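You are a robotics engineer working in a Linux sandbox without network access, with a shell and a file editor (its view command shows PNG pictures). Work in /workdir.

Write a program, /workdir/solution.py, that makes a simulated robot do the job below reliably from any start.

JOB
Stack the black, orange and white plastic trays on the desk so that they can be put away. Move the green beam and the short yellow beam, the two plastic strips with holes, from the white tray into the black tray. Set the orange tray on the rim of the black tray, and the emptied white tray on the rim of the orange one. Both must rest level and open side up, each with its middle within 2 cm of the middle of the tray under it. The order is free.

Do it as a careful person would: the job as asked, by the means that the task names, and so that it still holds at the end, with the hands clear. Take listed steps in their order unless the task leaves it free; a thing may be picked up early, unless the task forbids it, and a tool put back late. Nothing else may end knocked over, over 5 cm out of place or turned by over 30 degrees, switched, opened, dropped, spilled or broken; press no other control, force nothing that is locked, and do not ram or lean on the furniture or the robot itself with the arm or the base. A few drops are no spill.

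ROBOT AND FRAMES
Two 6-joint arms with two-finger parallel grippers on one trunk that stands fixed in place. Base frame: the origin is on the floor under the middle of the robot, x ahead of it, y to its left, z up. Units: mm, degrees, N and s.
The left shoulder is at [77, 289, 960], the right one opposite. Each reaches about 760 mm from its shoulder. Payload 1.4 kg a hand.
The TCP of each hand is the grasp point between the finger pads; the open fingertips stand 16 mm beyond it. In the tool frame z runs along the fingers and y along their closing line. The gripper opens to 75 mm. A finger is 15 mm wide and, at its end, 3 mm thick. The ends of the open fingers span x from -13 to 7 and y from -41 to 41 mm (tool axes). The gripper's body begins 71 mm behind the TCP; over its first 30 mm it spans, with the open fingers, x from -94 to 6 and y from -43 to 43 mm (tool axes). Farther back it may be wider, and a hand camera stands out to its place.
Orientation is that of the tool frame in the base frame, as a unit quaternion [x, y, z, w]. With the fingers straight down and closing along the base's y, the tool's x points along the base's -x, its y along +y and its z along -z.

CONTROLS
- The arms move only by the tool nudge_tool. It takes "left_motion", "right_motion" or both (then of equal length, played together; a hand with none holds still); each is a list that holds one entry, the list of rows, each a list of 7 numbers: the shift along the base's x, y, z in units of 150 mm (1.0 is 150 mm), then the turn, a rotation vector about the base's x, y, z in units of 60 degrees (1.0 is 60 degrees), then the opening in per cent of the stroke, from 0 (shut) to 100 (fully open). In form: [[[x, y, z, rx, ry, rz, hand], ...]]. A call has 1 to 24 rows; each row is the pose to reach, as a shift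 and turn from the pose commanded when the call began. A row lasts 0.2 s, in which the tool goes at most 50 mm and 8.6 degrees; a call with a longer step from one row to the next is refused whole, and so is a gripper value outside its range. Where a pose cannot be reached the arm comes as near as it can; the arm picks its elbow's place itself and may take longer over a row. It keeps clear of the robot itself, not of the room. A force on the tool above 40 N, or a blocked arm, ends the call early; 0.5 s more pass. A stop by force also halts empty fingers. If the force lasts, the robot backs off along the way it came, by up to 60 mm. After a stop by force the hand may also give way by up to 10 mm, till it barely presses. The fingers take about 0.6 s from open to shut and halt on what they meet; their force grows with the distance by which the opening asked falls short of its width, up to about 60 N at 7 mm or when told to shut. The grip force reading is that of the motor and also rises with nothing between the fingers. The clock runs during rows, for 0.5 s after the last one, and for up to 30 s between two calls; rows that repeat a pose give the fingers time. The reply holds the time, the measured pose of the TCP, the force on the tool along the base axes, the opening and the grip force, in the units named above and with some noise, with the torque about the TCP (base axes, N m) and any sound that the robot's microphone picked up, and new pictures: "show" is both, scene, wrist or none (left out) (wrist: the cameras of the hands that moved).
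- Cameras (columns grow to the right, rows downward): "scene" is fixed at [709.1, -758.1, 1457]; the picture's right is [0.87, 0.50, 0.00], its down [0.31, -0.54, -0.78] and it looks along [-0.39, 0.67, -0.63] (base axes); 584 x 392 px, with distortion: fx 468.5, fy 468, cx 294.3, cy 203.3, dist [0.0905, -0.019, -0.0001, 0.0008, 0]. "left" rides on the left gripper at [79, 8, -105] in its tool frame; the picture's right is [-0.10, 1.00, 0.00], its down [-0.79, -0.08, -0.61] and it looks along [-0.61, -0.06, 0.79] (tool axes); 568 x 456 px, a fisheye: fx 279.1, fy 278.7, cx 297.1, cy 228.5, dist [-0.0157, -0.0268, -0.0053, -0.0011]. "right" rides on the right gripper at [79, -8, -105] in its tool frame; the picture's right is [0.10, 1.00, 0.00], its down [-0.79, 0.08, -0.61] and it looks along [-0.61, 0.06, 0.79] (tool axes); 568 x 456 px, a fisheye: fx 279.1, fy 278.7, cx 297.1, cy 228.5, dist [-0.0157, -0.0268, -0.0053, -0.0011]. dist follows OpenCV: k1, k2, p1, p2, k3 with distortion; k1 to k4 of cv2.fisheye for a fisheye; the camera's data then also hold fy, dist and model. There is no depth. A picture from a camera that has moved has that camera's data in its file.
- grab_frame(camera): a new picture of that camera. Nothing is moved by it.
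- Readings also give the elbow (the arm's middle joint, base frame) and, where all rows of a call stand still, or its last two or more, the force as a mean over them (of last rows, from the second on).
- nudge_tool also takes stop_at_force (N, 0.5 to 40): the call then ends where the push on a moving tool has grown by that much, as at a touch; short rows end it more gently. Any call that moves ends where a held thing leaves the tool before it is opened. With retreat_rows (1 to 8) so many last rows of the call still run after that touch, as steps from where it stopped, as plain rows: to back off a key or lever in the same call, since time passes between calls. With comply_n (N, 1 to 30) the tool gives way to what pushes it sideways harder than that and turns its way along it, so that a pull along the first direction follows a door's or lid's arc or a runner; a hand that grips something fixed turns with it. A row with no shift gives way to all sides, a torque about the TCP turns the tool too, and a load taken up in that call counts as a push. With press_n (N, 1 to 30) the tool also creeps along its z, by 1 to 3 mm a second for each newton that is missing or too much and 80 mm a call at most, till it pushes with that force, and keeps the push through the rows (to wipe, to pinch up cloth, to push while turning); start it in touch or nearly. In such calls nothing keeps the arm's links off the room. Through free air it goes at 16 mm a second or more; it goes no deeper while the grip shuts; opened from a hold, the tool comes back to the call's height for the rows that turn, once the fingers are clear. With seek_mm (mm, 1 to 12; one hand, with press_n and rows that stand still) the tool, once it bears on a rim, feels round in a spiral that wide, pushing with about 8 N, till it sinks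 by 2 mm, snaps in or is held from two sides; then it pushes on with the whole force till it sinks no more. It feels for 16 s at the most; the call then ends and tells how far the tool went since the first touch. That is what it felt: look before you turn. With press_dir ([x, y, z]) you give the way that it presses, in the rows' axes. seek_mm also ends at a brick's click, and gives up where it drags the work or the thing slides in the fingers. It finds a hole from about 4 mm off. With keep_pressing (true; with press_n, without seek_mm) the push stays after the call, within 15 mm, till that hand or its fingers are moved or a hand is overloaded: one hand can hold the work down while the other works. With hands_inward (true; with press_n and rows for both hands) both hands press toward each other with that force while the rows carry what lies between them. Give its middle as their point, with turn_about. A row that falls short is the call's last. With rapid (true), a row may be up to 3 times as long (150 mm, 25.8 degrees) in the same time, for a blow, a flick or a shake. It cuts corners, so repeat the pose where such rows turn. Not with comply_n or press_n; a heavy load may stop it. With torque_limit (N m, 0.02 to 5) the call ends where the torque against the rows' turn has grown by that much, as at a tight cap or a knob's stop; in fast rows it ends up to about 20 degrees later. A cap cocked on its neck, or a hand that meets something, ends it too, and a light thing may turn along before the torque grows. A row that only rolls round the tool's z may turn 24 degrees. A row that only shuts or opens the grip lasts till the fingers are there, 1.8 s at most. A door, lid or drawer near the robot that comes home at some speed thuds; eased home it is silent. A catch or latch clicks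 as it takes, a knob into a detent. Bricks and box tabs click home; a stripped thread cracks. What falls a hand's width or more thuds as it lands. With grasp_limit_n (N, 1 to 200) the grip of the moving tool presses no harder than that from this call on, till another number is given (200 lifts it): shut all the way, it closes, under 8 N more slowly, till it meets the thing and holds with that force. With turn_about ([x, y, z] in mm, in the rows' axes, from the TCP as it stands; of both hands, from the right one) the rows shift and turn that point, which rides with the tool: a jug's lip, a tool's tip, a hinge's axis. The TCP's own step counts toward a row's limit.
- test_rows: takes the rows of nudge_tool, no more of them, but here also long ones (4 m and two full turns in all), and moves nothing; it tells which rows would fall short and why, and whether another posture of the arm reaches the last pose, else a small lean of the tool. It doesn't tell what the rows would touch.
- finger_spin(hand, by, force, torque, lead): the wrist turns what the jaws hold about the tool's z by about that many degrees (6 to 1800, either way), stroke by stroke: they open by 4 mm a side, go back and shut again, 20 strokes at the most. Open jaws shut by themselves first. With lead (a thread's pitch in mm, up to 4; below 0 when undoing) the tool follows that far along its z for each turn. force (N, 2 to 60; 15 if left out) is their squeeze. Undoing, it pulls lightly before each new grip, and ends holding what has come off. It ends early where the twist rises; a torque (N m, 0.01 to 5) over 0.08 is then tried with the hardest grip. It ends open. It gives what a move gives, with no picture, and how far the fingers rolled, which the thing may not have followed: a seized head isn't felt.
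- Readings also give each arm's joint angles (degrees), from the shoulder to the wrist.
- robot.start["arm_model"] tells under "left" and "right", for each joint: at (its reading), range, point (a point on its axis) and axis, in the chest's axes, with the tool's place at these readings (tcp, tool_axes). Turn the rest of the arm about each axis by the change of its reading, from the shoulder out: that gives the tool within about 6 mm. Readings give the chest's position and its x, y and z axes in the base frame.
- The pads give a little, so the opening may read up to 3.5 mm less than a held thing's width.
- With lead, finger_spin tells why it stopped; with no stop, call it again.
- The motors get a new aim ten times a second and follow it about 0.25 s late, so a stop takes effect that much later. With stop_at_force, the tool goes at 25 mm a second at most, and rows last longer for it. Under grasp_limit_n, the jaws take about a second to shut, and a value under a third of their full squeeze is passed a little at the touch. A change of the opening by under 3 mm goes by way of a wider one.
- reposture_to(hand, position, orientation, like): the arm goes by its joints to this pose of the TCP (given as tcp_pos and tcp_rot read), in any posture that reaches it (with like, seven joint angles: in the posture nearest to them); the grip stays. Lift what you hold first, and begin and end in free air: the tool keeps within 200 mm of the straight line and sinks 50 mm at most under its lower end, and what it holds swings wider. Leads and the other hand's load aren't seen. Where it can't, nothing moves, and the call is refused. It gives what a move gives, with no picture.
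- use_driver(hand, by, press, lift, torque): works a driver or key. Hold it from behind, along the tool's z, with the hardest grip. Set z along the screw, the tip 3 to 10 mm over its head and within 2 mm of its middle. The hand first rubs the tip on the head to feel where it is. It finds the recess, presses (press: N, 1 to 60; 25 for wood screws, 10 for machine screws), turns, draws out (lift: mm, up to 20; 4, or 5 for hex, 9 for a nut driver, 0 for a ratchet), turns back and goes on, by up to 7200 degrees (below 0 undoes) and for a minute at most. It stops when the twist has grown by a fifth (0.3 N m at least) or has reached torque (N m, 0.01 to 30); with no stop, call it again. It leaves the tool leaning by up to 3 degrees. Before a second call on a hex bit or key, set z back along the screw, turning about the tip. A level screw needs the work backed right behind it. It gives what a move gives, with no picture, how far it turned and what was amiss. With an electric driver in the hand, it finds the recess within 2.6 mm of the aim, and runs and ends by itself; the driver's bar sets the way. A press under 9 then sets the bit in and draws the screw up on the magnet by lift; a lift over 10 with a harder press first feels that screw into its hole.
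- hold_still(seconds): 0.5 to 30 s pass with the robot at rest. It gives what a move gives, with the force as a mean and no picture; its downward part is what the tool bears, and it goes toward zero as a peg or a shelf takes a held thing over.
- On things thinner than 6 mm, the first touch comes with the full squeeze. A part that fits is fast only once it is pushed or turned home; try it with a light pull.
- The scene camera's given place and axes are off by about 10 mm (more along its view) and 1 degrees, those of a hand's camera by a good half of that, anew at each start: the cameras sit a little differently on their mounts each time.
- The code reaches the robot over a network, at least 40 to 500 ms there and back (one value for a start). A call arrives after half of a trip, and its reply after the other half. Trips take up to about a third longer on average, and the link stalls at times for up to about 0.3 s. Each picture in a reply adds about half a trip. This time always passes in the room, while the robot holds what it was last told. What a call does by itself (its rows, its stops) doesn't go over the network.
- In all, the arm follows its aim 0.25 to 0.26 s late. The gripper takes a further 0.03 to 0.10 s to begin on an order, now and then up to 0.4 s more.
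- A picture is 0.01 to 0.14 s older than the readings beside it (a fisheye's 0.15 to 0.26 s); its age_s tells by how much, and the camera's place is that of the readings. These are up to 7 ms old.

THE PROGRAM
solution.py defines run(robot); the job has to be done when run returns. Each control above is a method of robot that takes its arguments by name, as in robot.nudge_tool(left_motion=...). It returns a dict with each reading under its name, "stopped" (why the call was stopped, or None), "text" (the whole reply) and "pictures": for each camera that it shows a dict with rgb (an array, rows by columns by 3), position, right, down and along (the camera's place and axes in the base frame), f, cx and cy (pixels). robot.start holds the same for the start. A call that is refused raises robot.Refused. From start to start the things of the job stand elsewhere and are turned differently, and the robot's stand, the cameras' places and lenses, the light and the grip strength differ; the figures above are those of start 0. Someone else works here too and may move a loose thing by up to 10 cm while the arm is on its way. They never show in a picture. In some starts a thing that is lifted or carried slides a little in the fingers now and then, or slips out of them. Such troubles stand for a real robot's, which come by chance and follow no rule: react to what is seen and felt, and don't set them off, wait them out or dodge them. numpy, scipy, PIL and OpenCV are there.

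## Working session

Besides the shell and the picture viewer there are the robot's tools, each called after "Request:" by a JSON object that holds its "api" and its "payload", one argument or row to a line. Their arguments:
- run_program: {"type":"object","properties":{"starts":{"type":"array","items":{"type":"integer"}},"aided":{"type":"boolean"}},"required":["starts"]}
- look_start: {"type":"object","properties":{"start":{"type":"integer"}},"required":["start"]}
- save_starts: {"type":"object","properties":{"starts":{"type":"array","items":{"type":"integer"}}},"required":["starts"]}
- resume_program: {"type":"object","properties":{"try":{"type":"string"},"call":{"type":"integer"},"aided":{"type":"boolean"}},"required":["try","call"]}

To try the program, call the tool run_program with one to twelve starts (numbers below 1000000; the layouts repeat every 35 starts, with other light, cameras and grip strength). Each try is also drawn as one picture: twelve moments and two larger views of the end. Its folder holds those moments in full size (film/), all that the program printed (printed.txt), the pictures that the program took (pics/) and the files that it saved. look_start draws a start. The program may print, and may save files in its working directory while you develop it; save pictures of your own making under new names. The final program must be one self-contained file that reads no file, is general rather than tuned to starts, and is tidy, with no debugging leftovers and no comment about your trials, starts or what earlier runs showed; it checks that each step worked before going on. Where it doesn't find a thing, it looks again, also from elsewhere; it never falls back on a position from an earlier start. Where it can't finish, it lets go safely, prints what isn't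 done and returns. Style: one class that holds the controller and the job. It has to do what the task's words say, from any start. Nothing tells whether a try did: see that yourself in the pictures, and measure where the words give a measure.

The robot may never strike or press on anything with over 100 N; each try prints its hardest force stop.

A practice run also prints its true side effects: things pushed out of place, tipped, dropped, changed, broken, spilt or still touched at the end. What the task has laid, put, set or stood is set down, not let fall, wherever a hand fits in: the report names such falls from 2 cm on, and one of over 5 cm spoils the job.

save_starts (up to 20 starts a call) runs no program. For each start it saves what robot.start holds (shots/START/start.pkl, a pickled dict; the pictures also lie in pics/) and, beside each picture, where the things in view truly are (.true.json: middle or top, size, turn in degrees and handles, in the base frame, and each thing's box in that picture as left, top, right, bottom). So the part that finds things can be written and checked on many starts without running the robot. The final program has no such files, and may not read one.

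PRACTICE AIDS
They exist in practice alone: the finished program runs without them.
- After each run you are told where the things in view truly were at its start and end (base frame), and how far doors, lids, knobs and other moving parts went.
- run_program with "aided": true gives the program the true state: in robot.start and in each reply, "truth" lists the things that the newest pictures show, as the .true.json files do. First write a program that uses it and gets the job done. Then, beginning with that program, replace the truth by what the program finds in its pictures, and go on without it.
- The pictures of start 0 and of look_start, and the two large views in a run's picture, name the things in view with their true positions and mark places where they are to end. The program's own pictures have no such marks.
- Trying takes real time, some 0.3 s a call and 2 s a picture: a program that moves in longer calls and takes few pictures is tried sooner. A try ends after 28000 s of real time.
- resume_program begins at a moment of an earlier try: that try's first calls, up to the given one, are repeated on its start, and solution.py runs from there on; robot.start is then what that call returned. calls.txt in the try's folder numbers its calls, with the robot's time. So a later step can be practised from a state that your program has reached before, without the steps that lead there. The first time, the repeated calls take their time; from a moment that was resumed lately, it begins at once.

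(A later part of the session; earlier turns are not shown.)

```bash
cd /workdir && cat src/c_arm.py src/d0_class.py src/d_plan.py
```

```text
# ---------------------------------------------------------------- arms and room to move

def make_arm(start, hand):
    """An arm's measures from its model, and what is learnt about it on the way.

    Its joints here: azimuth, shoulder from upright, elbow from straight, wrist pitch, wrist yaw, roll."""
    model = start["arm_model"][hand]
    real = [i for i, axis in enumerate(model["axis"]) if np.any(axis)]
    point, axis, limits = (np.array(model[key], float)[real] for key in ("point", "axis", "range"))
    point, tcp = point + start["chest position"], np.add(model["tcp"], start["chest position"])
    wrist = point[4] + axis[4] * ((point[5] - point[4]) @ axis[4])
    arm = SimpleNamespace(
        base=np.r_[point[0, :2], point[1, 2]], shoulder=norm(point[1, :2] - point[0, :2]),
        links=norm(np.diff([*point[1:4], wrist], axis=0)), wrist=np.array(model["tool_axes"]) @ (wrist - tcp))
    joints = joints_for(arm, pose(tcp, np.array(model["tool_axes"]).T))[0]
    arm.limits = limits + (joints - np.array(model["at"])[real])[:, None]
    arm.limits[[0, 2, 4, 5]] = [-100, 100], [8, 150], limits[4] - limits[4].mean(), limits[5]
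    return arm


def joints_for(arm, tools):
    """Joint angles for tool poses, and by how many mm the arm could still stretch."""
    wrist = tools[..., :3, :3] @ arm.wrist + tools[..., :3, 3] - arm.base
    azimuth = np.arctan2(wrist[..., 1], wrist[..., 0])
    local = turn(np.multiply.outer(-np.degrees(azimuth), Z)) @ tools[..., :3, :3]
    pitch = np.arctan2(local[..., 0, 2], local[..., 2, 2]) % (2 * np.pi)
    yaw = np.arcsin(np.clip(-local[..., 1, 2], -1, 1))
    roll = np.arctan2(local[..., 1, 0], local[..., 1, 1])
    upper, lower, last = arm.links
    out = norm(wrist[..., :2]) - arm.shoulder - last * np.sin(pitch)
    up = wrist[..., 2] - last * np.cos(pitch)
    span = np.hypot(out, up)
    elbow = np.arccos(np.clip((span ** 2 - upper ** 2 - lower ** 2) / (2 * upper * lower), -1, 0.99))
    shoulder = np.arctan2(out, up) - np.arctan2(lower * np.sin(elbow), upper + lower * np.cos(elbow))
    joints = np.stack([azimuth, shoulder, elbow, pitch - shoulder - elbow, yaw, roll], -1)
    return np.degrees(joints), upper + lower - span


def arm_chain(arm, joints):
    """The tool's pose for these joint angles, and the places of shoulder, elbow and both wrist joints."""
    rotation = turn(np.multiply.outer(joints[..., 0], Z))
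    points = [arm.base + arm.shoulder * rotation[..., 0]]
    for index, length in enumerate(arm.links):
        rotation = rotation @ turn(np.multiply.outer(joints[..., index + 1], Y))
        points.append(points[-1] + length * rotation[..., 2])
    rotation = rotation @ turn(np.multiply.outer(joints[..., 4], X)) @ turn(np.multiply.outer(joints[..., 5], Z))
    return pose(points[-1] - rotation @ arm.wrist, rotation), points


def arm_balls(arm, tools):
    """Balls that enclose the hand and the forearm: middles and radii."""
    hand = np.array([[-5, 0, -5, 25], [-20, 0, -45, 45], [-15, 0, -85, 50], [-65, 0, -85, 50],
                     [75, 0, -110, 25], [-44, 0, -135, 45], [-60, 0, -175, 60]])
    _, (_, elbow, wrist, _) = arm_chain(arm, joints_for(arm, tools)[0])
    forearm = np.stack([wrist + share * (elbow - wrist) for share in (0, 0.25, 0.5, 0.75, 1)], -2)
    return np.concatenate([place(tools, hand[:, :3]), forearm], -2), np.r_[hand[:, 3], [50] * 5]


def pointing(heading, lean, side=0.0):
    """Tool orientation: fingers down, camera facing the heading, leaning that way and to the side."""
    heading, lean, side = np.broadcast_arrays(heading, lean, side)
    return (turn(np.multiply.outer(heading, Z)) @ turn(np.multiply.outer(-lean, Y))
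            @ turn(np.multiply.outer(side, X)) @ np.diag([-1.0, 1.0, -1.0]))


def pointing_angles(tool):
    return Rotation.from_matrix(tool[:3, :3] * [-1, 1, -1]).as_euler("ZYX", degrees=True) * [1, -1, 1]


def raised(frame, height):
    return pose(frame[..., :3, 3] + np.multiply.outer(height, Z), frame[..., :3, :3])


def lack(value, wanted, scale):
    """Cost of a value that falls short of what is wanted."""
    return (np.maximum(wanted - value, 0) / scale) ** 2


def into(frame, points):
    return (points - frame[:3, 3]) @ frame[:3, :3]


def outside_tray(local):
    """Signed distance, seen from above, of points in a tray's frame from its outline."""
    beyond = np.abs(local[..., :2]) - (TRAY_HALF - TRAY_CORNER)
    return norm(np.maximum(beyond, 0)) + np.minimum(beyond.max(-1), 0) - TRAY_CORNER


def on_desk(point):
    return ((point[:2] > DESK_AREA[:, 0]) & (point[:2] < DESK_AREA[:, 1])).all()


def gap_to_walls(tray, points):
    local = into(tray, points)
    aside = np.maximum(np.abs(outside_tray(local) + TRAY_WALL / 2) - TRAY_WALL / 2, 0)
    return np.hypot(aside, np.maximum(local[..., 2] - TRAY_HEIGHT, 0))


def screened(tray, eyes, points):
    """Which of these points a wall of the tray hides from each eye; points on the tray itself are not counted."""
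    eyes, points = into(tray, eyes), into(tray, points)
    share = np.clip((TRAY_HEIGHT - points[:, 2:]) / (eyes[..., 2:] - points[:, 2:]), 0, 1)
    side, at_rim = outside_tray(points), outside_tray(points + share * (eyes - points))
    return (side < -TRAY_WALL) & (at_rim > -TRAY_WALL) | (side > 1) & (at_rim < 0)


def beam_axis(colour, count=7):
    """Points along a beam's axis; its pose is that of the middle of its underside."""
    return np.outer(np.linspace(-0.5, 0.5, count), X * (BEAM_LENGTH[colour] - BEAM_WIDTH)) + BEAM_WIDTH / 2 * Z


def hand_probes(opening):
    """Small balls on the fingers, the gripper's body and the camera: middles and radii."""
    edges = np.vstack([np.linspace(a, b, 7) for a, b in (
        ([7, 0, 16], [7, 0, -62]), ([-5, 0, 16], [-55, 0, -62]), ([7, 2, 16], [7, 23, -50]), ([-5, 2, 16], [-45, 23, -50]))])
    fingers = np.vstack([edges + opening / 2 * Y, (edges + opening / 2 * Y) * [1, -1, 1]])
    others = np.vstack([grid([7, -45, -94], [-45, 0, 45], [-68], [0]), [[79, 0, -108, 22], [40, 0, -115, 12]]])
    return np.vstack([fingers, others[:, :3]]), np.r_[np.zeros(len(fingers)), others[:, 3]]


def cheapest(random, cost, low, high, count=4000):
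    """The numbers between these bounds that cost least, and their cost."""
    low, high = np.array(low, float), np.array(high, float)
    tries = random.uniform(low, high, (count, len(low)))
    for scale in (0.1, 0.06, 0.03, 0.015):
        best = tries[np.argsort(cost(tries))[:40]]
        near = np.repeat(best, 25, 0)
        tries = np.vstack([best, np.clip(near + random.normal(0, scale, near.shape) * (high - low), low, high)])
    costs = cost(tries)
    return tries[costs.argmin()], costs.min()


PARKED = {"left": pose([330, 350, 930], pointing(0, 10)), "right": pose([330, -350, 930], pointing(0, 10))}


class TrayStacker:
    """Drives both arms, keeps track of the things on the desk and does the job.

    A step that goes wrong raises RuntimeError; the job then lets go, looks anew and goes on from what it sees."""

    def __init__(self, robot):
        self.robot = robot
        self.random = np.random.default_rng(0)
        self.trays, self.beams, self.ball = {}, {}, None
        self.last_seen = {}                   # where the things that have been lost were last
        self.homes = {}                       # where the trays that have been lifted stood on the desk
        self.arms = {hand: make_arm(robot.start, hand) for hand in HANDS}
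        self.read(robot.start)
        for hand, arm in self.arms.items():
            view = make_view(robot.start["pictures"][hand])
            arm.command, arm.opening, arm.lag = arm.reading, STROKE, JOINT_LAG.copy()
            arm.twist, arm.shift, arm.known = np.eye(3), np.zeros(3), False
            arm.stated_mount = np.linalg.inv(arm.reading) @ view.camera
            arm.finger_looks, arm.load = [], None
            self.calibrate(hand, view)

    # ------------------------------------------------------------ what is known

    def rim_height(self):
        """The height of the highest rim; a tray that is held or lost counts as lying on top."""
        rims = [place(tray, tray_shell())[:, 2].max() for tray in self.trays.values()]
        return max(rims, default=DESK) + TRAY_HEIGHT * (len(TRAYS) - len(rims))

    def top(self):
        """The height of the highest thing on the desk."""
        return max(DESK + 2 * BALL_RADIUS, self.rim_height())

    def poses_of(self, colour):
        return self.trays if colour in TRAYS else self.beams

    def nearest_trays(self, point):
        return sorted(self.trays, key=lambda colour: norm(self.trays[colour][:2, 3] - point[:2]))

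    def holder(self, colour):
        """The tray in which a beam lies; None if it lies elsewhere."""
        for name, tray in self.trays.items():
            local = into(tray, self.beams[colour][:3, 3])
            if outside_tray(local) < 0 and abs(local[2] - TRAY_FLOOR) < 12:
                return name
        return None

    def put_away(self, colour):
        """Whether a beam lies in the black tray with both its ends."""
        return (colour in self.beams and self.holder(colour) == "black"
                and outside_tray(into(self.trays["black"], place(self.beams[colour], beam_axis(colour)))).max() < 0)

    def pile(self, colour):
        """A tray and those over and under it, from the top down."""
        near = [name for name, tray in self.trays.items() if norm(tray[:2, 3] - self.trays[colour][:2, 3]) < PILED]
        return sorted(near, key=lambda name: -self.trays[name][2, 3])

    def seat_height(self, colour, point):
        """The height at which a level tray stands that is seen at this point: on the desk or on another's rim."""
        return max([DESK] + [tray[2, 3] + TRAY_HEIGHT for name, tray in self.trays.items() if name != colour
                             and norm(tray[:2, 3] - point[:2]) < PILED and tray[2, 3] < point[2] - 5])

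    def covered(self, colour):
        return self.trays[self.pile(colour)[0]][2, 3] > self.trays[colour][2, 3] + 8

    def rests_on(self, colour, under):
        if colour not in self.trays or under not in self.trays:
            return False
        offset = into(self.trays[under], self.trays[colour][:3, 3])
        return (norm(offset[:2]) < (ALLOWED if self.covered(colour) else CENTRED)
                and abs(offset[2] - TRAY_HEIGHT) < 8 and tilt_of(self.trays[colour]) < 4)

    def set_tray(self, colour, tray, alone=False):
        """Note a tray's pose; the beams in it go along, and the rest of its pile unless it has moved alone."""
        change = tray @ np.linalg.inv(self.trays[colour])
        names = [colour] if alone or tilt_of(change) > 0.1 or abs(change[2, 3]) > 1 else self.pile(colour)
        for beam in self.beams:
            if self.holder(beam) in names:
                self.beams[beam] = change @ self.beams[beam]
        for name in names:
            self.trays[name] = change @ self.trays[name]

    def lose(self, colour, why):
        """Forget where a thing is, so that it is sought again, and give up the step."""
        if colour in self.poses_of(colour):
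            self.last_seen[colour] = self.poses_of(colour).pop(colour)[:3, 3]
        raise RuntimeError(f"the {name_of(colour)} {why}")

    # ------------------------------------------------------------ moving

    def read(self, reply):
        for hand, arm in self.arms.items():
            arm.reading = pose(reply[f"{hand}_tcp_pos"], Rotation.from_quat(reply[f"{hand}_tcp_rot"]).as_matrix())
            arm.width = reply[f"{hand}_grip_width"]

    def tool(self, hand):
        """The hand's true pose: its reading with the error that the camera has shown."""
        arm = self.arms[hand]
        return pose(arm.reading[:3, 3] + arm.shift, arm.reading[:3, :3] @ arm.twist)

    def as_read(self, hand, tools):
        arm = self.arms[hand]
        return pose(tools[..., :3, 3] - arm.shift, tools[..., :3, :3] @ arm.twist.T)

    def play(self, hand, commands):
        """Send commanded poses to an arm, in rows and calls of the allowed length."""
        arm = self.arms[hand]
        rows, last = [], arm.command
        for command in commands:
            step = step_between(last, command)
            count = int(max(norm(step[:3]) / 45, norm(step[3:]) / 7)) + 1
            rows += [moved(last, step * (i + 1) / count) for i in range(count)]
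            last = command
        for part in np.array_split(np.array(rows), -(-len(rows) // 24)):
            steps = step_between(arm.command, part) / [150, 150, 150, 60, 60, 60]
            motion = np.c_[steps, np.full(len(part), 100 * arm.opening / STROKE)].tolist()
            before = self.tool(hand)
            reply = self.robot.nudge_tool(**{f"{hand}_motion": [motion]})
            self.read(reply)
            short = norm(step_between(arm.reading, part[-1]) / [25, 25, 25, 6, 6, 6]) > 1 and norm(steps).max() > 1e-3
            hindered = reply["stopped"] or short and "out of reach" in reply["text"]
            arm.command = arm.reading if hindered else part[-1]
            self.check_grip(hand, before)
            if hindered:
                raise RuntimeError(f"the {hand} arm did not get there: {reply['stopped'] or 'out of reach'}")

    def check_grip(self, hand, before):
        """Give up the step if the hand has lost its load since it was at this pose."""
        arm = self.arms[hand]
        if arm.load and arm.width < arm.load.least_width:
            load, arm.load = arm.load, None
            self.last_seen[load.colour] = ((before + self.tool(hand)) / 2 @ np.linalg.inv(load.grip))[:3, 3]
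            self.lose(load.colour, "has slipped out of the fingers")

    def move(self, hand, *goals, pace=1.0, pivot=np.zeros(3), touching=False):
        """Go through these true poses, a point of the tool in straight lines, leading each joint by its friction."""
        arm = self.arms[hand]
        path = [self.tool(hand)]
        for goal in goals:
            ends = np.array([np.r_[place(tool, [pivot])[0], pointing_angles(tool)] for tool in (path[-1], goal)])
            change = ends[1] - ends[0]
            count = int(max(norm(change[:3]) / 26, norm(change[3:]) / 5.2) / pace) + 2
            shares = np.arange(1, count + 1) / count
            for at in ends[0] + np.outer(shares - 0.08 * np.sin(2 * np.pi * shares), change):
                rotation = pointing(*at[3:])
                path.append(pose(at[:3] - rotation @ pivot, rotation))
        joints = np.clip(joints_for(arm, self.as_read(hand, np.array(path)))[0], *(arm.limits + [2, -2]).T)
        lead = joints_for(arm, arm.command)[0] - joints[0]
        aims = []
        for before, after in zip(joints, joints[1:]):
            lead = np.clip(lead + 8 * (after - before), *arm.lag)
            aims.append(after + lead)
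        self.play(hand, arm_chain(arm, np.array(aims + aims[-1:]))[0])
        if not touching:
            self.check_arrival(hand, joints[-1], lead)

    def check_arrival(self, hand, joints, lead):
< truncated lines 292-423 >
...d)
        return True

    def refit(self, view, colour, shift, held=None):
        """The pose of a level tray in a view whose camera is known well; None if it is not seen there."""
        guess = self.trays[colour]
        fit = self.sight(view, colour, guess, [doubt(guess, shift, 1.5, 0.7, 2), doubt(guess, 45, 1.5, 0.7, 8)], held)
        if fit and (fit.score > GOOD_FIT[colour] or norm(fit.pose[:2, 3] - guess[:2, 3]) < 3 * shift):
            return level_pose([*fit.pose[:2, 3], guess[2, 3]], yaw_near(fit.pose, guess))
        return None

    def follow(self, view, colour, held=None):
        """Note it if a watched tray has shifted; give up the step if its place is in view and it is not there."""
        guess, tray = self.trays[colour], self.refit(view, colour, 3, held)
        if tray is None:
            if tray_score(self.behind(view, colour, guess, held), colour, guess[None], 72, 1)[1][0] > 0.28:
                self.lose(colour, "is not where it was")
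        elif norm(tray[:3, 3] - guess[:3, 3]) > 4:
            self.set_tray(colour, tray, alone=True)

    def search_tray(self, view, colour):
        """Look for a tray all over the desk and, if it has been lost, also on and against the others."""
        spots = grid(np.arange(*DESK_AREA[0], 12), np.arange(*DESK_AREA[1], 12), [DESK])
        around = project(view, spots[:, None] + grid([-60, 0, 60], [-60, 0, 60], [20]))
        spots = spots[sample(view.colours[colour] & (view.hidden == 0), around).sum(1) > 1.5]
        seeds = level_pose(spots[:, None], np.arange(0, 180, 12.0)).reshape(-1, 4, 4)
        slide = view.camera[:3, 2] * (8 if view.hand else 30)
        fits = [fit_tray(view, colour, seeds, None, doubt(None, 15, 6, 2.5 if view.hand else 0.7, 10, slide=slide))]
        for tray in self.trays.values() if colour in self.last_seen else ():
            steps = self.random.uniform([-170, -170, 10, -22, -22, 0], [170, 170, 45, 22, 22, 180], (25000, 6))
            seeds = moved(level_pose(tray[:3, 3], steps[:, 5]), steps * [1, 1, 1, 1, 1, 0])
            fits.append(fit_tray(view, colour, seeds, None, doubt(None, 15, 20, 10, 10)))
        fits = [fit for fit in fits if fit and fit.score > GOOD_FIT[colour] and fit.in_view > 0.45]
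        if fits:
            tray = max(fits, key=lambda fit: fit.score - 0.04 * (tilt_of(fit.pose) > LEANING)).pose
            if tilt_of(tray) < LEANING or colour not in self.last_seen:
                height = self.seat_height(colour, tray[:3, 3]) if colour in self.last_seen else DESK
                tray = level_pose(at_height(view, tray[:3, 3] - view.camera[:3, 3], height), yaw_of(tray))
            self.trays[colour] = tray

    def find_beam(self, view, colour):
        """Find a beam that lies in a tray or on the desk; returns whether it was found."""
        length, best = BEAM_LENGTH[colour], None
        floors = sorted(self.trays.values(), key=lambda tray: -tray[2, 3])
        for sights in blobs(view, colour):
            for tray in floors + [None]:
                floor = DESK if tray is None else tray[2, 3] + TRAY_FLOOR
                points = at_height(view, sights, floor + BEAM_WIDTH / 2)
                if tray is None or outside_tray(into(tray, points.mean(0))) < 0:
                    break
            flat = points[:, :2] - points[:, :2].mean(0)
            along = np.r_[np.linalg.eigh(flat.T @ flat)[1][:, 1], 0]
            across = np.cross(Z, along)
            ends, sides = np.percentile(points @ along, [0.5, 99.5]), np.percentile(points @ across, [3, 97])
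            parallax = BEAM_WIDTH * 0.8 * abs(sights.mean(0) @ np.c_[along, across]) / -sights[:, 2].mean()
            blur = 1.5 * norm(points.mean(0) - view.camera[:3, 3]) / view.focal[0]
            seen, width = np.r_[np.diff(ends), np.diff(sides)] - parallax - blur
            middle = ends.mean() * along + sides.mean() * across + floor * Z
            if not (0.4 * length < seen < length + 20 and -3 < width < 17 and seen > 1.8 * width and on_desk(middle)):
                continue
            if width < 6:                     # a wall hides its near side
                middle -= across * np.sign(sights.mean(0) @ across) * (BEAM_WIDTH - width) / 2
            if colour in self.beams and seen < length - 6:
                slack = (length - seen) / 2
                middle += along * np.clip((self.beams[colour][:3, 3] - middle) @ along, -slack, slack)
            misfit = abs(seen - length) / length + abs(width - BEAM_WIDTH) / 20
            if best is None or misfit < best[0]:
                heading = np.degrees(np.arctan2(along[1], along[0]))
                former = yaw_of(self.beams[colour]) if colour in self.beams else 0.0
                best = misfit, level_pose(middle, former + (heading - former + 90) % 180 - 90)
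        if best:
            self.beams[colour] = best[1]
        return best is not None

    def find_ball(self, view):
        """Note the red ball, which rolls off at a touch, if it is in full view."""
        for sights in blobs(view, "red"):
            middle = at_height(view, sights.mean(0), DESK + BALL_RADIUS)
            radius = np.sqrt(len(sights) / np.pi) / view.focal[0] * norm(middle - view.camera[:3, 3])
            if 0.75 < radius / BALL_RADIUS < 1.4 and on_desk(middle + 60 * Y):
                self.ball = middle

    def viewpoint(self, hand, points, elevation, distance, balls=None):
        """A pose from which the hand's camera sees these points, and its cost.

        The balls enclose the other arm on its way, from where it is now to where it is to work."""
        arm, now, top = self.arms[hand], self.tool(hand), self.top()
        middle = points.mean(0)
        radial = np.degrees(np.arctan2(*(middle - arm.base)[1::-1]))

        def poses(numbers):
            bearing, steep, away, aside, lean = numbers.T
            eye = middle - away[:, None] * (turn(np.outer(bearing, Z)) @ turn(np.outer(steep, Y)))[..., 0]
            rotation = pointing(bearing + aside, lean)
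            return pose(eye - rotation @ arm.mount[:3, 3], rotation)

        def cost(numbers):
            tools = poses(numbers)
            pixels = project(arm.outlook, place(np.linalg.inv(tools), points))
            eyes = place(tools, [arm.mount[:3, 3]])
            hidden = [screened(tray, eyes, points) for tray in self.trays.values()]
            total = 25 * np.max([sample(arm.outlook.hidden, pixels, 1.0), *hidden], 0).mean(1)
            total += lack(-norm(pixels - arm.outlook.centre).max(1), -190, 40)
            total += ((numbers[:, 1] - elevation) / 12) ** 2 + ((numbers[:, 2] - distance) / 60) ** 2
            total += self.strain(hand, tools) + lack(tools[:, 2, 3], top + 45, 8) + lack(-tools[:, 0, 3], -660, 20)
            total += (np.abs(yaw_of(tools @ FLIP) - yaw_of(now @ FLIP)) / 120) ** 2
            if balls is not None:
                total += lack(self.gap_to(balls, hand, tools), ARM_GAP, 12)
                for share in (0.35, 0.7):
                    passed = moved(now, share * step_between(now, tools))
                    total += lack(self.gap_to((balls[0][:12], balls[1][:12]), hand, passed), 0.75 * ARM_GAP, 10)
                sights, offsets = points - eyes, balls[0][-12:] - eyes
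                depth = np.clip(offsets @ np.swapaxes(unit(sights), 1, 2), 0, norm(sights)[:, None])
                miss = norm(offsets[:, :, None] - depth[..., None] * unit(sights)[:, None])
                total += 8 * (miss < 0.8 * balls[1][-12:, None]).any(1).mean(1)
            return total

        low, high = [radial - 100, 22, 190, -35, 0], [radial + 100, 85, 480, 35, 50]
        numbers, total = cheapest(self.random, cost, low, high, 1500)
        return poses(numbers[None])[0], total


    # ------------------------------------------------------------ planning

    def strain(self, hand, tools, rise=0.0):
        """Cost of tool poses near the end of the arm's reach or of a joint's range."""
        arm = self.arms[hand]
        joints, stretch = joints_for(arm, self.as_read(hand, tools))
        room = np.minimum(joints - arm.limits[:, 0], arm.limits[:, 1] - joints)[..., [1, 3, 4, 5]]
        cost = lack(stretch, 50, 25) + lack(stretch, 20, 3) + (lack(room, 14, 8) + lack(room, 6, 1.2)).sum(-1)
        return np.maximum(cost, self.strain(hand, raised(tools, rise))) if rise else cost

    def crowding(self, tools, opening, without=()):
        """Cost of tool poses at which the hand comes near the things on the desk."""
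        probes, radii = hand_probes(opening)
        points = place(tools, probes)
        gaps = [np.where(radii > 0, points[..., 2] - DESK - 8, np.inf)]
        gaps += [gap_to_walls(tray, points) for colour, tray in self.trays.items() if colour not in without]
        for colour, beam in self.beams.items():
            if colour not in without:
                gaps.append(norm(points[..., None, :] - place(beam, beam_axis(colour))).min(-1) - BEAM_WIDTH / 2)
        if self.ball is not None:
            gaps.append(norm(points - self.ball) - BALL_RADIUS - 15)
        gap = (np.min(gaps, 0) - radii).min(-1)
        return lack(gap, 15, 8) + lack(gap, 7, 2)

    def tray_grips(self, numbers):
        """Tool poses in a tray's frame: which wall and way round, lean, place along the wall."""
        choice, lean, share = np.minimum(numbers[:, 0], 7.9).astype(int), numbers[:, 1], numbers[:, 2]
        wall = 90.0 * (choice // 2)
        heading = wall + np.where(choice % 2, 90, -90)
        across, along = TRAY_HALF[choice // 2 % 2], TRAY_HALF[1 - choice // 2 % 2]
        back = share * (along - 36)
        position = ((across - TRAY_WALL / 2)[:, None] * turn(np.outer(wall, Z))[..., 0]
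                    - back[:, None] * turn(np.outer(heading, Z))[..., 0] + TRAY_GRIP_HEIGHT * Z)
        return pose(position, pointing(heading, lean)), (lean / 25) ** 2 + (back / 35) ** 2 + (across - 65) / 60

    def tray_goals(self, hand, colour, under, grips, turns):
        """Poses of a tray on the rim of another, turned against it so that it bridges the opening, and their cost.

        With none under it, the tray goes back to where it stood on the desk."""
        if under is None:
            goals = self.homes[colour] @ level_pose(np.zeros(3), 180 * np.round(turns / 180))
            return goals, self.strain(hand, goals @ grips, 100) + self.crowding(goals @ grips, TRAY_RELEASE)
        goals = self.trays[under] @ level_pose(TRAY_HEIGHT * Z, turns)
        crossing = 90 - np.abs(turns % 180 - 90)
        return goals, self.strain(hand, goals @ grips, 25) + lack(crossing, 90, 55) + lack(crossing, 32, 4)

    def plan_tray(self, hand, colour, under):
        """The best grip of this hand on a tray that is to go on another, and its cost."""
        tray = self.trays[colour]

        def cost(numbers):
            grips, awkward = self.tray_grips(numbers)
            goals, at_goal = self.tray_goals(hand, colour, under, grips, numbers[:, 3])
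            tools = tray @ grips
            swing = np.abs(yaw_of(goals @ grips @ FLIP) - yaw_of(tools @ FLIP)) / 100
            across = (goals[:, 1, 3] - tray[1, 3]) * np.sign(self.arms[hand].base[1]) > 100
            return (awkward + at_goal + swing ** 2 + 4 * across
                    + self.strain(hand, tools, 90) + self.crowding(tools, TRAY_OPENING))

        numbers, total = cheapest(self.random, cost, [0, 0, 0, -180], [8, 46, 1, 180])
        return self.tray_grips(numbers[None])[0][0], total

    def beam_grips(self, colour, numbers):
        """Tool poses in a beam's frame: way round, lean, lean to the side, place along the beam."""
        heading, lean, side, back = 180.0 * (numbers[:, 0] > 1), numbers[:, 1], numbers[:, 2], numbers[:, 3]
        rotation = pointing(heading, lean, side)
        back = back * (BEAM_LENGTH[colour] / 2 - 14)
        position = -back[:, None] * turn(np.outer(heading, Z))[..., 0] - rotation @ [1, 0, 11]
        tips = place(pose(position, rotation), grid([7, -5], [-8, 8], [16]))
        grips = raised(pose(position, rotation), 2 - tips[..., 2].min(-1))
        return grips, (lean / 25) ** 2 + (side / 8) ** 2 + (back / 25) ** 2

    def beam_goals(self, hand, colour, grips, numbers):
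        """Poses of a beam in the black tray (x, y, turn, roll, pitch), and their cost."""
        tray = self.trays["black"]
        goals = tray @ level_pose(np.c_[numbers[:, :2], np.full(len(numbers), TRAY_FLOOR)], numbers[:, 2])
        goals = goals @ pose(np.zeros(3), turn(np.c_[numbers[:, 3:5], np.zeros(len(numbers))]))
        axis = place(goals, beam_axis(colour))
        goals = raised(goals, tray[2, 3] + TRAY_FLOOR + BEAM_WIDTH / 2 - axis[..., 2].min(-1))
        room = -outside_tray(into(tray, axis)).max(-1) - TRAY_WALL - BEAM_WIDTH / 2
        for other, beam in self.beams.items():
            if other != colour:
                room = np.minimum(room, norm(axis[..., None, :] - place(beam, beam_axis(other))).min((-1, -2)) - BEAM_WIDTH)
        tools = goals @ grips
        return goals, (self.strain(hand, tools, 55) + self.crowding(tools, BEAM_RELEASE, [colour])
                       + lack(room, 22, 12) + lack(room, 9, 2) + (numbers[:, 3] / 12) ** 2 + (numbers[:, 4] / 5) ** 2)

    def plan_beam(self, hand, colour):
        """The best grip of this hand on a beam that is to go into the black tray, and its cost."""
        def cost(numbers):
            grips, awkward = self.beam_grips(colour, numbers)
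            seated, _ = self.beam_grips(colour, numbers * (np.arange(numbers.shape[1]) != 2))
            tools = self.beams[colour] @ grips
            return (awkward + self.beam_goals(hand, colour, seated, numbers[:, 4:])[1]
                    + self.strain(hand, tools, 75) + self.crowding(tools, BEAM_OPENING, [colour]))

        numbers, total = cheapest(self.random, cost, [0, 0, -16, 0, *-BEAM_GOAL_RANGE], [2, 42, 16, 1, *BEAM_GOAL_RANGE], 8000)
        return self.beam_grips(colour, numbers[None])[0][0], total

    def plan_draw(self, hand, colour):
        """Where the shut fingers best press on a beam, and the free side, to which they lean; both in its frame."""
        def hindrance(side):
            tools = self.beams[colour] @ pose(np.outer([6, 12, 20], side) + 20 * Z, pointing(0, 0))
            return self.crowding(tools, 0, [colour]).sum()

        def touches(numbers):
            sides = numbers[:, 2] * np.where(numbers[:, 0] > 1, free[1], -free[1])
            grips, awkward = self.beam_grips(colour, np.c_[numbers[:, :2], sides, numbers[:, 3]])
            return raised(grips, BEAM_WIDTH - 6), awkward

        def cost(numbers):
            touch, awkward = touches(numbers)
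            tools = self.beams[colour] @ pose(3 * free) @ touch
            return awkward + self.strain(hand, tools, 75) + self.crowding(tools, 0, [colour])

        free = min((Y, -Y), key=hindrance)
        numbers, _ = cheapest(self.random, cost, [0, 0, 10, 0], [2, 42, 16, 0.5])
        return touches(numbers[None])[0][0], free
```

```bash
cd /workdir && cat src/e_job.py; cat dev/tail.py
```

```text
    # ------------------------------------------------------------ finding things

    def missing(self):
        return [colour for colour in (*TRAYS, *BEAM_LENGTH) if colour not in self.poses_of(colour)]

    def look_down(self, hand, points):
        """Take a hand's camera over these points, and look."""
        self.travel(hand, self.viewpoint(hand, points, 62, max(230, 1.3 * np.ptp(points, axis=0).max()))[0])
        return self.look(hand)

    def lookouts(self):
        """Views of the desk: from the fixed camera or where a thing was lost, then from ever other places."""
        spots = [self.last_seen[colour] * [1, 1, 0] for colour in self.missing() if colour in self.last_seen]
        if not spots:
            yield self.look("scene")
            self.withdraw()
            yield self.look("scene")
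        patch = grid([-110, 110], [-110, 110], [DESK, self.top() - TRAY_HEIGHT])
        areas = [spot + patch for spot in spots]
        if self.beams.keys() != BEAM_LENGTH.keys():      # a beam may lie hidden at the foot of a wall
            ring, outward = tray_outline(16)
            feet = ring - BEAM_WIDTH * outward + (TRAY_FLOOR + BEAM_WIDTH) * Z
            areas += [place(self.trays[colour], feet) for colour in TRAYS[::-1] if colour in self.trays]
        for points in areas + [spot + patch for spot in grid([500, 620], [-240, -60, 100, 320], [0])]:
            spot = points.mean(0)
            nearer, farther = HANDS if spot[1] > 90 else HANDS[::-1]
            for hand in [nearer] + [farther] * int(abs(spot[1]) < 150):
                view = self.look_down(hand, points)
                any(self.register(view, colour) for colour in self.nearest_trays(spot)[:2])
                yield view

    def survey(self):
        """Look for what is missing till all is found."""
        for view in self.lookouts():
            self.find_ball(view)
            for colour in self.missing():
                (self.search_tray if colour in TRAYS else self.find_beam)(view, colour)
            if not self.missing():
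                return
        raise LookupError("not found: " + ", ".join(map(name_of, self.missing())))

    def landmark(self, colour):
        """The tray by which a hand finds its way to a thing."""
        return colour if colour in TRAYS else self.holder(colour) or self.nearest_trays(self.beams[colour][:3, 3])[0]

    def inspect(self, hand, colour):
        """Measure a tray or a beam from above, and what lies round it."""
        tray = self.landmark(colour)
        loose, points = colour != tray and not self.holder(colour), place(self.trays[tray], tray_shell(10))
        if colour != tray and not loose:
            back = grid([-20, 0, 20], np.linspace(-5, 5, 8), [BEAM_WIDTH])
            points = np.vstack([points, place(self.beams[colour], back)])
        view = self.look_down(hand, points)
        if not self.register(view, tray, anew=True):
            self.lose(tray, "is not where it was")
        for other, frame in self.trays.items():
            near = PILED < norm(frame[:2, 3] - self.trays[tray][:2, 3]) < 330
            frame = self.refit(view, other, 12) if near and tilt_of(frame) < 1 and not self.covered(other) else None
            if frame is not None:
                self.set_tray(other, frame)
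        self.find_ball(view)
        if loose:
            points = np.vstack([grid([-70, 70], [-70, 70], [TRAY_HEIGHT]), beam_axis(colour)])
            view = self.look_down(hand, place(self.beams[colour], points))
            self.register(view, tray)
        for beam in [beam for beam in self.beams if self.landmark(beam) == tray and not self.covered(tray)]:
            if not self.find_beam(view, beam) and beam == colour:
                self.lose(beam, "is not where it was")

    # ------------------------------------------------------------ handling

    def prepare(self, plan, colour, *goal):
        """Choose the hand for which a step is planned best, measure the thing and plan anew; returns hand and grip."""
        hand = min(HANDS, key=lambda hand: plan(hand, colour, *goal)[1])
        self.inspect(hand, colour)
        return hand, plan(hand, colour, *goal)[0]

    def hover_height(self, hand, grip, least=50.0):
        """How far over a grip the hand stops, so that its camera looks down on the thing."""
        return max(least, HOVER_EYE - (grip @ self.arms[hand].mount)[2, 3])

    def descend(self, hand, goal, height, look):
        """Go down from this height to goal(0); wherever the camera is high enough, look and correct the way."""
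        for stop, tolerance in [(height, 6)] + [(20, 4)] * int(HOVER_EYE - height + 20 > LOW_EYE):
            if stop < height:
                self.move(hand, goal(height - 10), goal(stop), pace=0.5)
            for _ in range(3):
                if not look(self.look(hand)) and stop == height:
                    raise RuntimeError("a thing is not where it was")
                miss = step_between(self.tool(hand), goal(stop))
                if norm(miss[:3]) > 40 or norm(miss[3:]) > 15:
                    raise RuntimeError("a thing has been moved")
                if abs(miss[:3] @ goal(stop)[:3, 1]) < tolerance and norm(miss[:3]) < 2 * tolerance:
                    break
                self.move(hand, goal(stop), pace=0.5)
        self.move(hand, goal(stop - 10), goal(0), pace=0.45, touching=True)

    def hover(self, hand, colour, grip, opening):
        """Take the fingers over a grip on a thing."""
        self.travel(hand, self.poses_of(colour)[colour] @ raised(grip, self.hover_height(hand, grip)), opening)

    def come_down(self, hand, colour, grip):
        """Go down to the grip over which the fingers hover."""
        poses, tray = self.poses_of(colour), self.landmark(colour)

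        def look(view):
            return self.register(view, tray) | (colour != tray and self.find_beam(view, colour))

        self.descend(hand, lambda height: poses[colour] @ raised(grip, height), self.hover_height(hand, grip), look)

    def grasp(self, hand, colour, grip):
        """Come down round a thing and shut the fingers on it."""
        arm, poses = self.arms[hand], self.poses_of(colour)
        self.come_down(hand, colour, grip)
        opening, (least, most) = arm.opening, WALL_GRIP if colour in TRAYS else BEAM_GRIP
        self.set_opening(hand, 0)
        if not least < arm.width < most:
            self.set_opening(hand, opening)
            raise RuntimeError(f"the fingers have missed the {name_of(colour)}")
        if colour in TRAYS:
            self.homes.setdefault(colour, poses[colour])
        else:
            grip = pose(grip[:3, 3] * [1, 0, 1], pointing(*pointing_angles(grip)[:2]))
        arm.load = SimpleNamespace(colour=colour, grip=grip, least_width=least, former=poses.pop(colour), taken_at=arm.reading)

    def release(self, hand, frame):
        """Let go of what the hand has set down at this pose, and draw the hand out."""
        arm = self.arms[hand]
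        colour, arm.load = arm.load.colour, None
        self.poses_of(colour)[colour] = frame
        self.set_opening(hand, TRAY_RELEASE if colour in TRAYS else BEAM_RELEASE)
        self.rise(hand)

    def carry_height(self, colour):
        """The height at which a held thing's underside clears the rims of the other trays."""
        return self.rim_height() + (TRAY_CLEARANCE - TRAY_HEIGHT if colour in TRAYS else BEAM_CLEARANCE)

    def lift(self, hand):
        """Raise or lower the load to the height at which it is carried."""
        load = self.arms[hand].load
        underside = tray_shell() if load.colour in TRAYS else beam_axis(load.colour) * [1, 1, 0]
        lowest = place(self.tool(hand) @ np.linalg.inv(load.grip), underside)[:, 2].min()
        self.move(hand, raised(self.tool(hand), self.carry_height(load.colour) - lowest), pace=0.6)

    def put_back(self, hand):
        """Set a held thing down where it was taken from, or on whatever it meets there."""
        arm = self.arms[hand]
        load = arm.load
        goal = pose(load.taken_at[:3, 3] + arm.shift, load.taken_at[:3, :3] @ arm.twist)
        if norm(goal[:2, 3] - self.tool(hand)[:2, 3]) > 12:
            self.lift(hand)
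            height = max(self.carry_height(load.colour) - load.former[2, 3], 0)
            self.move(hand, raised(goal, height), pace=0.7, pivot=np.linalg.inv(load.grip)[:3, 3])
        try:
            self.move(hand, goal, pace=0.4, touching=True)
        finally:
            if arm.load:
                self.release(hand, load.former)

    def withdraw(self):
        """Set down what is held and park both arms; one that is hemmed in has another turn after the other."""
        for hand in 2 * sorted(HANDS, key=lambda hand: bool(self.arms[hand].load)):
            try:
                if self.arms[hand].load:
                    self.put_back(hand)
                self.park(hand)
            except (RuntimeError, self.robot.Refused) as trouble:
                print(trouble)

    # ------------------------------------------------------------ the beams

    def lay_beam(self, hand, colour):
        """Carry the held beam over the black tray and lay it on the floor, clear of the walls and the other beam."""
        grip = self.arms[hand].load.grip
        height = self.hover_height(hand, raised(grip, 20), TRAY_HEIGHT - TRAY_FLOOR + BEAM_CLEARANCE)

        def goal(over):
            return raised(self.beam_goals(hand, colour, grip, numbers[None])[0][0] @ grip, over)

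        self.lift(hand)
        for _ in range(3):
            planned = self.trays["black"]
            numbers, _ = cheapest(self.random, lambda tries: self.beam_goals(hand, colour, grip, tries)[1],
                                  -BEAM_GOAL_RANGE, BEAM_GOAL_RANGE)
            over = goal(max(height, self.carry_height(colour) - DESK - TRAY_FLOOR))
            self.make_way(hand, over)
            self.move(hand, over, pivot=np.linalg.inv(grip)[:3, 3])
            self.register(self.look(hand), "black")
            if norm(self.trays["black"][:3, 3] - planned[:3, 3]) < 1:
                break
        self.descend(hand, goal, height, lambda view: self.register(view, "black"))
        self.release(hand, goal(0) @ np.linalg.inv(grip))

    def draw_out(self, hand, colour):
        """Free a beam that lies against something: press the shut fingers on its back and open them.

        The lower finger drags the beam along, while the other one keeps a tray's wall from following."""
        touch, free = self.plan_draw(hand, colour)
        beside = pose(7 * free + 12 * Z) @ touch
        self.hover(hand, colour, beside, 0)
        self.come_down(hand, colour, beside)
        self.move(hand, *(self.beams[colour] @ raised(touch, [12, 0])), pace=0.25, touching=True)
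        self.set_opening(hand, 36)
        self.beams[colour] = self.beams[colour] @ pose(18 * free)
        self.rise(hand)

    def move_beam(self, colour):
        hand, grip = self.prepare(self.plan_beam, colour)
        tool = self.beams[colour] @ grip
        hemmed = max(self.crowding(tool, opening, [colour]) for opening in (BEAM_OPENING, BEAM_RELEASE, BEAM_WIDTH))
        note("hemmed", float(hemmed))
        if hemmed > 6:
            return self.draw_out(hand, colour)
        self.hover(hand, colour, grip, BEAM_OPENING)
        self.grasp(hand, colour, grip)
        self.lay_beam(hand, colour)
        self.inspect(hand, colour)

    # ------------------------------------------------------------ the trays

    def tray_goal(self, hand, colour, under, grip):
        goals, costs = self.tray_goals(hand, colour, under, grip, np.arange(-180.0, 180.0))
        return goals[costs.argmin()]

    def watch(self, hand, under, goal, grip, held=None):
        """Set the other hand's camera on the tray on which this hand is to set another, if there is room for it."""
        other = OTHER[hand]
        shells = np.vstack([place(frame, tray_shell(8)) for frame in (self.trays[under], raised(goal, 20))])
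        balls = self.swept(hand, [self.tool(hand), raised(goal @ grip, 60), goal @ grip])
        viewpoint, cost = self.viewpoint(other, shells, 40, 300, balls)
        note("viewpoint", viewpoint[:3, 3], float(cost))
        if cost > 14 and held is None:
            self.park(other)
            return False
        self.travel(other, viewpoint, polite=False)
        if not self.register(self.look(other), under, held=held):
            self.lose(under, "is not where it was")
        return True

    def set_tray_on(self, hand, colour, under, watched):
        """Carry the held tray over another and lower it on to the rim, led by the other hand's camera."""
        load = self.arms[hand].load
        seat = np.linalg.inv(self.trays[under]) @ self.tray_goal(hand, colour, under, load.grip)
        self.lift(hand)
        heights = [self.carry_height(colour) - self.trays[under][2, 3] - TRAY_HEIGHT]
        for _ in range(10):
            self.move(hand, *(raised(self.trays[under] @ seat @ load.grip, height) for height in heights),
                      pace=1.0 if heights[0] > 25 else 0.4, pivot=np.linalg.inv(load.grip)[:3, 3], touching=heights[-1] < 0)
            guess = self.tool(hand) @ np.linalg.inv(load.grip)
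            watched = watched or self.watch(hand, under, self.trays[under] @ seat, load.grip, guess)
            view = self.look(OTHER[hand])
            fit = self.sight(view, colour, guess, [doubt(guess, 12, 6, 3, 4), doubt(guess, 25, 15, 12, 10)])
            if not fit:
                raise RuntimeError(f"the {colour} tray is not to be seen in the hand")
            self.follow(view, under, fit.pose)
            held, goal = fit.pose.copy(), self.trays[under] @ seat
            gap, tilt = held[2, 3] - goal[2, 3], tilt_of(held)
            rests = heights[-1] < 0 and abs(gap) < 12 and tilt < 3.5
            if rests:                         # the rim's height tells the distance better than the picture does
                held[:3, 3] = at_height(view, held[:3, 3] - view.camera[:3, 3], goal[2, 3])
            load.grip, aside = np.linalg.inv(held) @ self.tool(hand), norm(held[:2, 3] - goal[:2, 3])
            note("held", fit.score, gap, step_between(goal, held))
            if rests and aside < 6.5:
                self.release(hand, level_pose(held[:3, 3], yaw_of(held)))
                return
            if aside > 15 or tilt > 5:
                heights = [22]
            elif rests:
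                heights = [8, -5]
            else:
                heights = [10] if aside > 5 or tilt > 2 or gap > 18 else [-5]
        raise RuntimeError(f"the {colour} tray does not come to rest on the {under} one")

    def stack(self, colour, under):
        hand, grip = self.prepare(self.plan_tray, colour, under)
        self.hover(hand, colour, grip, TRAY_OPENING)
        watched = self.watch(hand, under, self.tray_goal(hand, colour, under, grip), grip)
        self.grasp(hand, colour, grip)
        self.set_tray_on(hand, colour, under, watched)
        self.park(hand)
        view = self.look(OTHER[hand])
        tray = self.refit(view, colour, 6)
        if tray is None:
            self.lose(colour, "is not where it was set")
        self.set_tray(colour, tray, alone=True)
        self.follow(view, under)
        note("seat", into(self.trays[under], tray[:3, 3]) @ self.trays[under][:3, :3].T)

    def set_aside(self, colour):
        """Take a tray off the pile and set it down where it stood at first."""
        if colour not in self.homes:
            raise LookupError(f"no place is known for the {colour} tray, which is in the way")
        hand, grip = self.prepare(self.plan_tray, colour, None)
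        self.hover(hand, colour, grip, TRAY_OPENING)
        self.grasp(hand, colour, grip)
        load = self.arms[hand].load
        load.former = self.tray_goal(hand, colour, None, load.grip)
        load.taken_at = self.as_read(hand, load.former @ load.grip)
        self.put_back(hand)

    # ------------------------------------------------------------ the job

    def left_to_do(self):
        """What is not done, in words."""
        return ([f"the {colour} beam is not in the black tray" for colour in BEAM_LENGTH if not self.put_away(colour)]
                + [f"the {colour} tray is not on the {under} one" for colour, under in STACK if not self.rests_on(colour, under)])

    def next_step(self):
        """Do the first step that is not done, or first clear what lies in its way."""
        beams = [colour for colour in BEAM_LENGTH if not self.put_away(colour)]
        if beams:
            in_the_way = [self.pile(tray)[0] for tray in ("black", self.holder(beams[0]) or "black") if self.covered(tray)]
            return self.set_aside(in_the_way[0]) if in_the_way else self.move_beam(beams[0])
        colour, under = next(pair for pair in STACK if not self.rests_on(*pair))
        in_the_way = [self.pile(tray)[0] for tray in (colour, under) if self.covered(tray) and self.pile(tray)[0] != colour]
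        return self.set_aside(in_the_way[0]) if in_the_way else self.stack(colour, under)

    def run(self):
        for _ in range(MOST_STEPS):
            try:
                if self.missing():
                    self.survey()
                if not self.arms["right"].known:
                    self.inspect("right", "black")
                if not self.left_to_do():
                    break
                self.next_step()
            except (RuntimeError, self.robot.Refused) as trouble:
                print(trouble)
                self.withdraw()
                if any(arm.load for arm in self.arms.values()):
                    break
            except LookupError as trouble:
                print(trouble)
                break
        self.withdraw()
        print("; ".join(self.left_to_do()) or "done")


def run(robot):
    TrayStacker(robot).run()


# ======== development only ========
import pickle as _pk, traceback as _tb, time as _tm
_LOG=[]; _TXT=[]
np.set_printoptions(precision=1,suppress=True,linewidth=200)
def note(*a): _TXT.append('  '+' '.join('%.2f'%x if isinstance(x,float) else str(x) for x in a))
def _meddle(k): return k
class _Proxy:
    def __init__(s,r): s._r=r; s.start=r.start; s.Refused=r.Refused; s.n=0; _LOG.append(dict(r.start))
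    def __getattr__(s,n):
        f=getattr(s._r,n)
        def g(**k):
            if n=='nudge_tool': k=_meddle(k)
            r=f(**k); s.n+=1; d=dict(r); d['call']=n; d['args']=k; _LOG.append(d)
            if n=='grab_frame': _TXT.append(f"[{s.n}] look {k['camera']}")
            elif 'time_s' in r:
                h='left' if 'left_motion' in k else 'right'
                _TXT.append(f"[{s.n}] t={r['time_s']} {h} rows={len(k.get(h+'_motion',[[]])[0])} p={r[h+'_tcp_pos']} F={r[h+'_contact_force']} w={r[h+'_grip_width']}"+(f" STOP {r['stopped']}" if r['stopped'] else ''))
            return r
        return g
def _wrap(name,after):
    f=getattr(TrayStacker,name)
    def g(self,*a,**k):
        r=f(self,*a,**k); after(self,r,*a,**k); return r
    setattr(TrayStacker,name,g)
def _p(T): return np.r_[T[:3,3],yaw_of(T)]
_wrap('move',lambda s,r,h,*g,**k: note('miss',step_between(s.tool(h),g[-1]),'ang',pointing_angles(g[-1])))
_wrap('register',lambda s,r,v,c,**k: note('register',c,r,_p(s.trays[c]),'twist',turn_of(s.arms[v.hand].twist),'shift',s.arms[v.hand].shift))
_wrap('find_ball',lambda s,r,v: note('ball',s.ball))
_wrap('find_beam',lambda s,r,v,c: note('beam',c,r,_p(s.beams[c]) if c in s.beams else None))
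_wrap('plan_beam',lambda s,r,*a: note('plan',*a,r[0][:3,3],pointing_angles(r[0]),float(r[1])))
_wrap('plan_tray',lambda s,r,*a: note('plan',*a,r[0][:3,3],pointing_angles(r[0]),float(r[1])))
_fit=fit_tray
def fit_tray(view,colour,*a):
    r=_fit(view,colour,*a)
    note('fit',colour,*([float(r.score),float(r.in_view),_p(r.pose),'tilt %.1f'%tilt_of(r.pose),r.spread] if r else [None]))
    if r and _LOG: _LOG[-1].setdefault('fits',[]).append((colour,r.pose,view.camera.copy(),r.score,np.packbits(view.hidden)))
    return r
_print=print
def print(*a): _print(*a,'[%d]'%(len(_LOG)-1)); _TXT.append('PRINT '+' '.join(map(str,a)))
_run=run
def run(robot):
    t0=_tm.process_time()
    try: _run(_Proxy(robot))
    except Exception: _TXT.append(_tb.format_exc()); _print(_tb.format_exc()[-120:])
    finally:
        _TXT.append('cpu %.0f'%(_tm.process_time()-t0))
        _pk.dump(_LOG,open('log.pkl','wb')); open('trace.txt','w').write('\n'.join(_TXT)+'\n')
_wrap('plan_draw',lambda s,r,*a: note('plan draw',*a,r[0][:3,3],pointing_angles(r[0]),r[1]))
```

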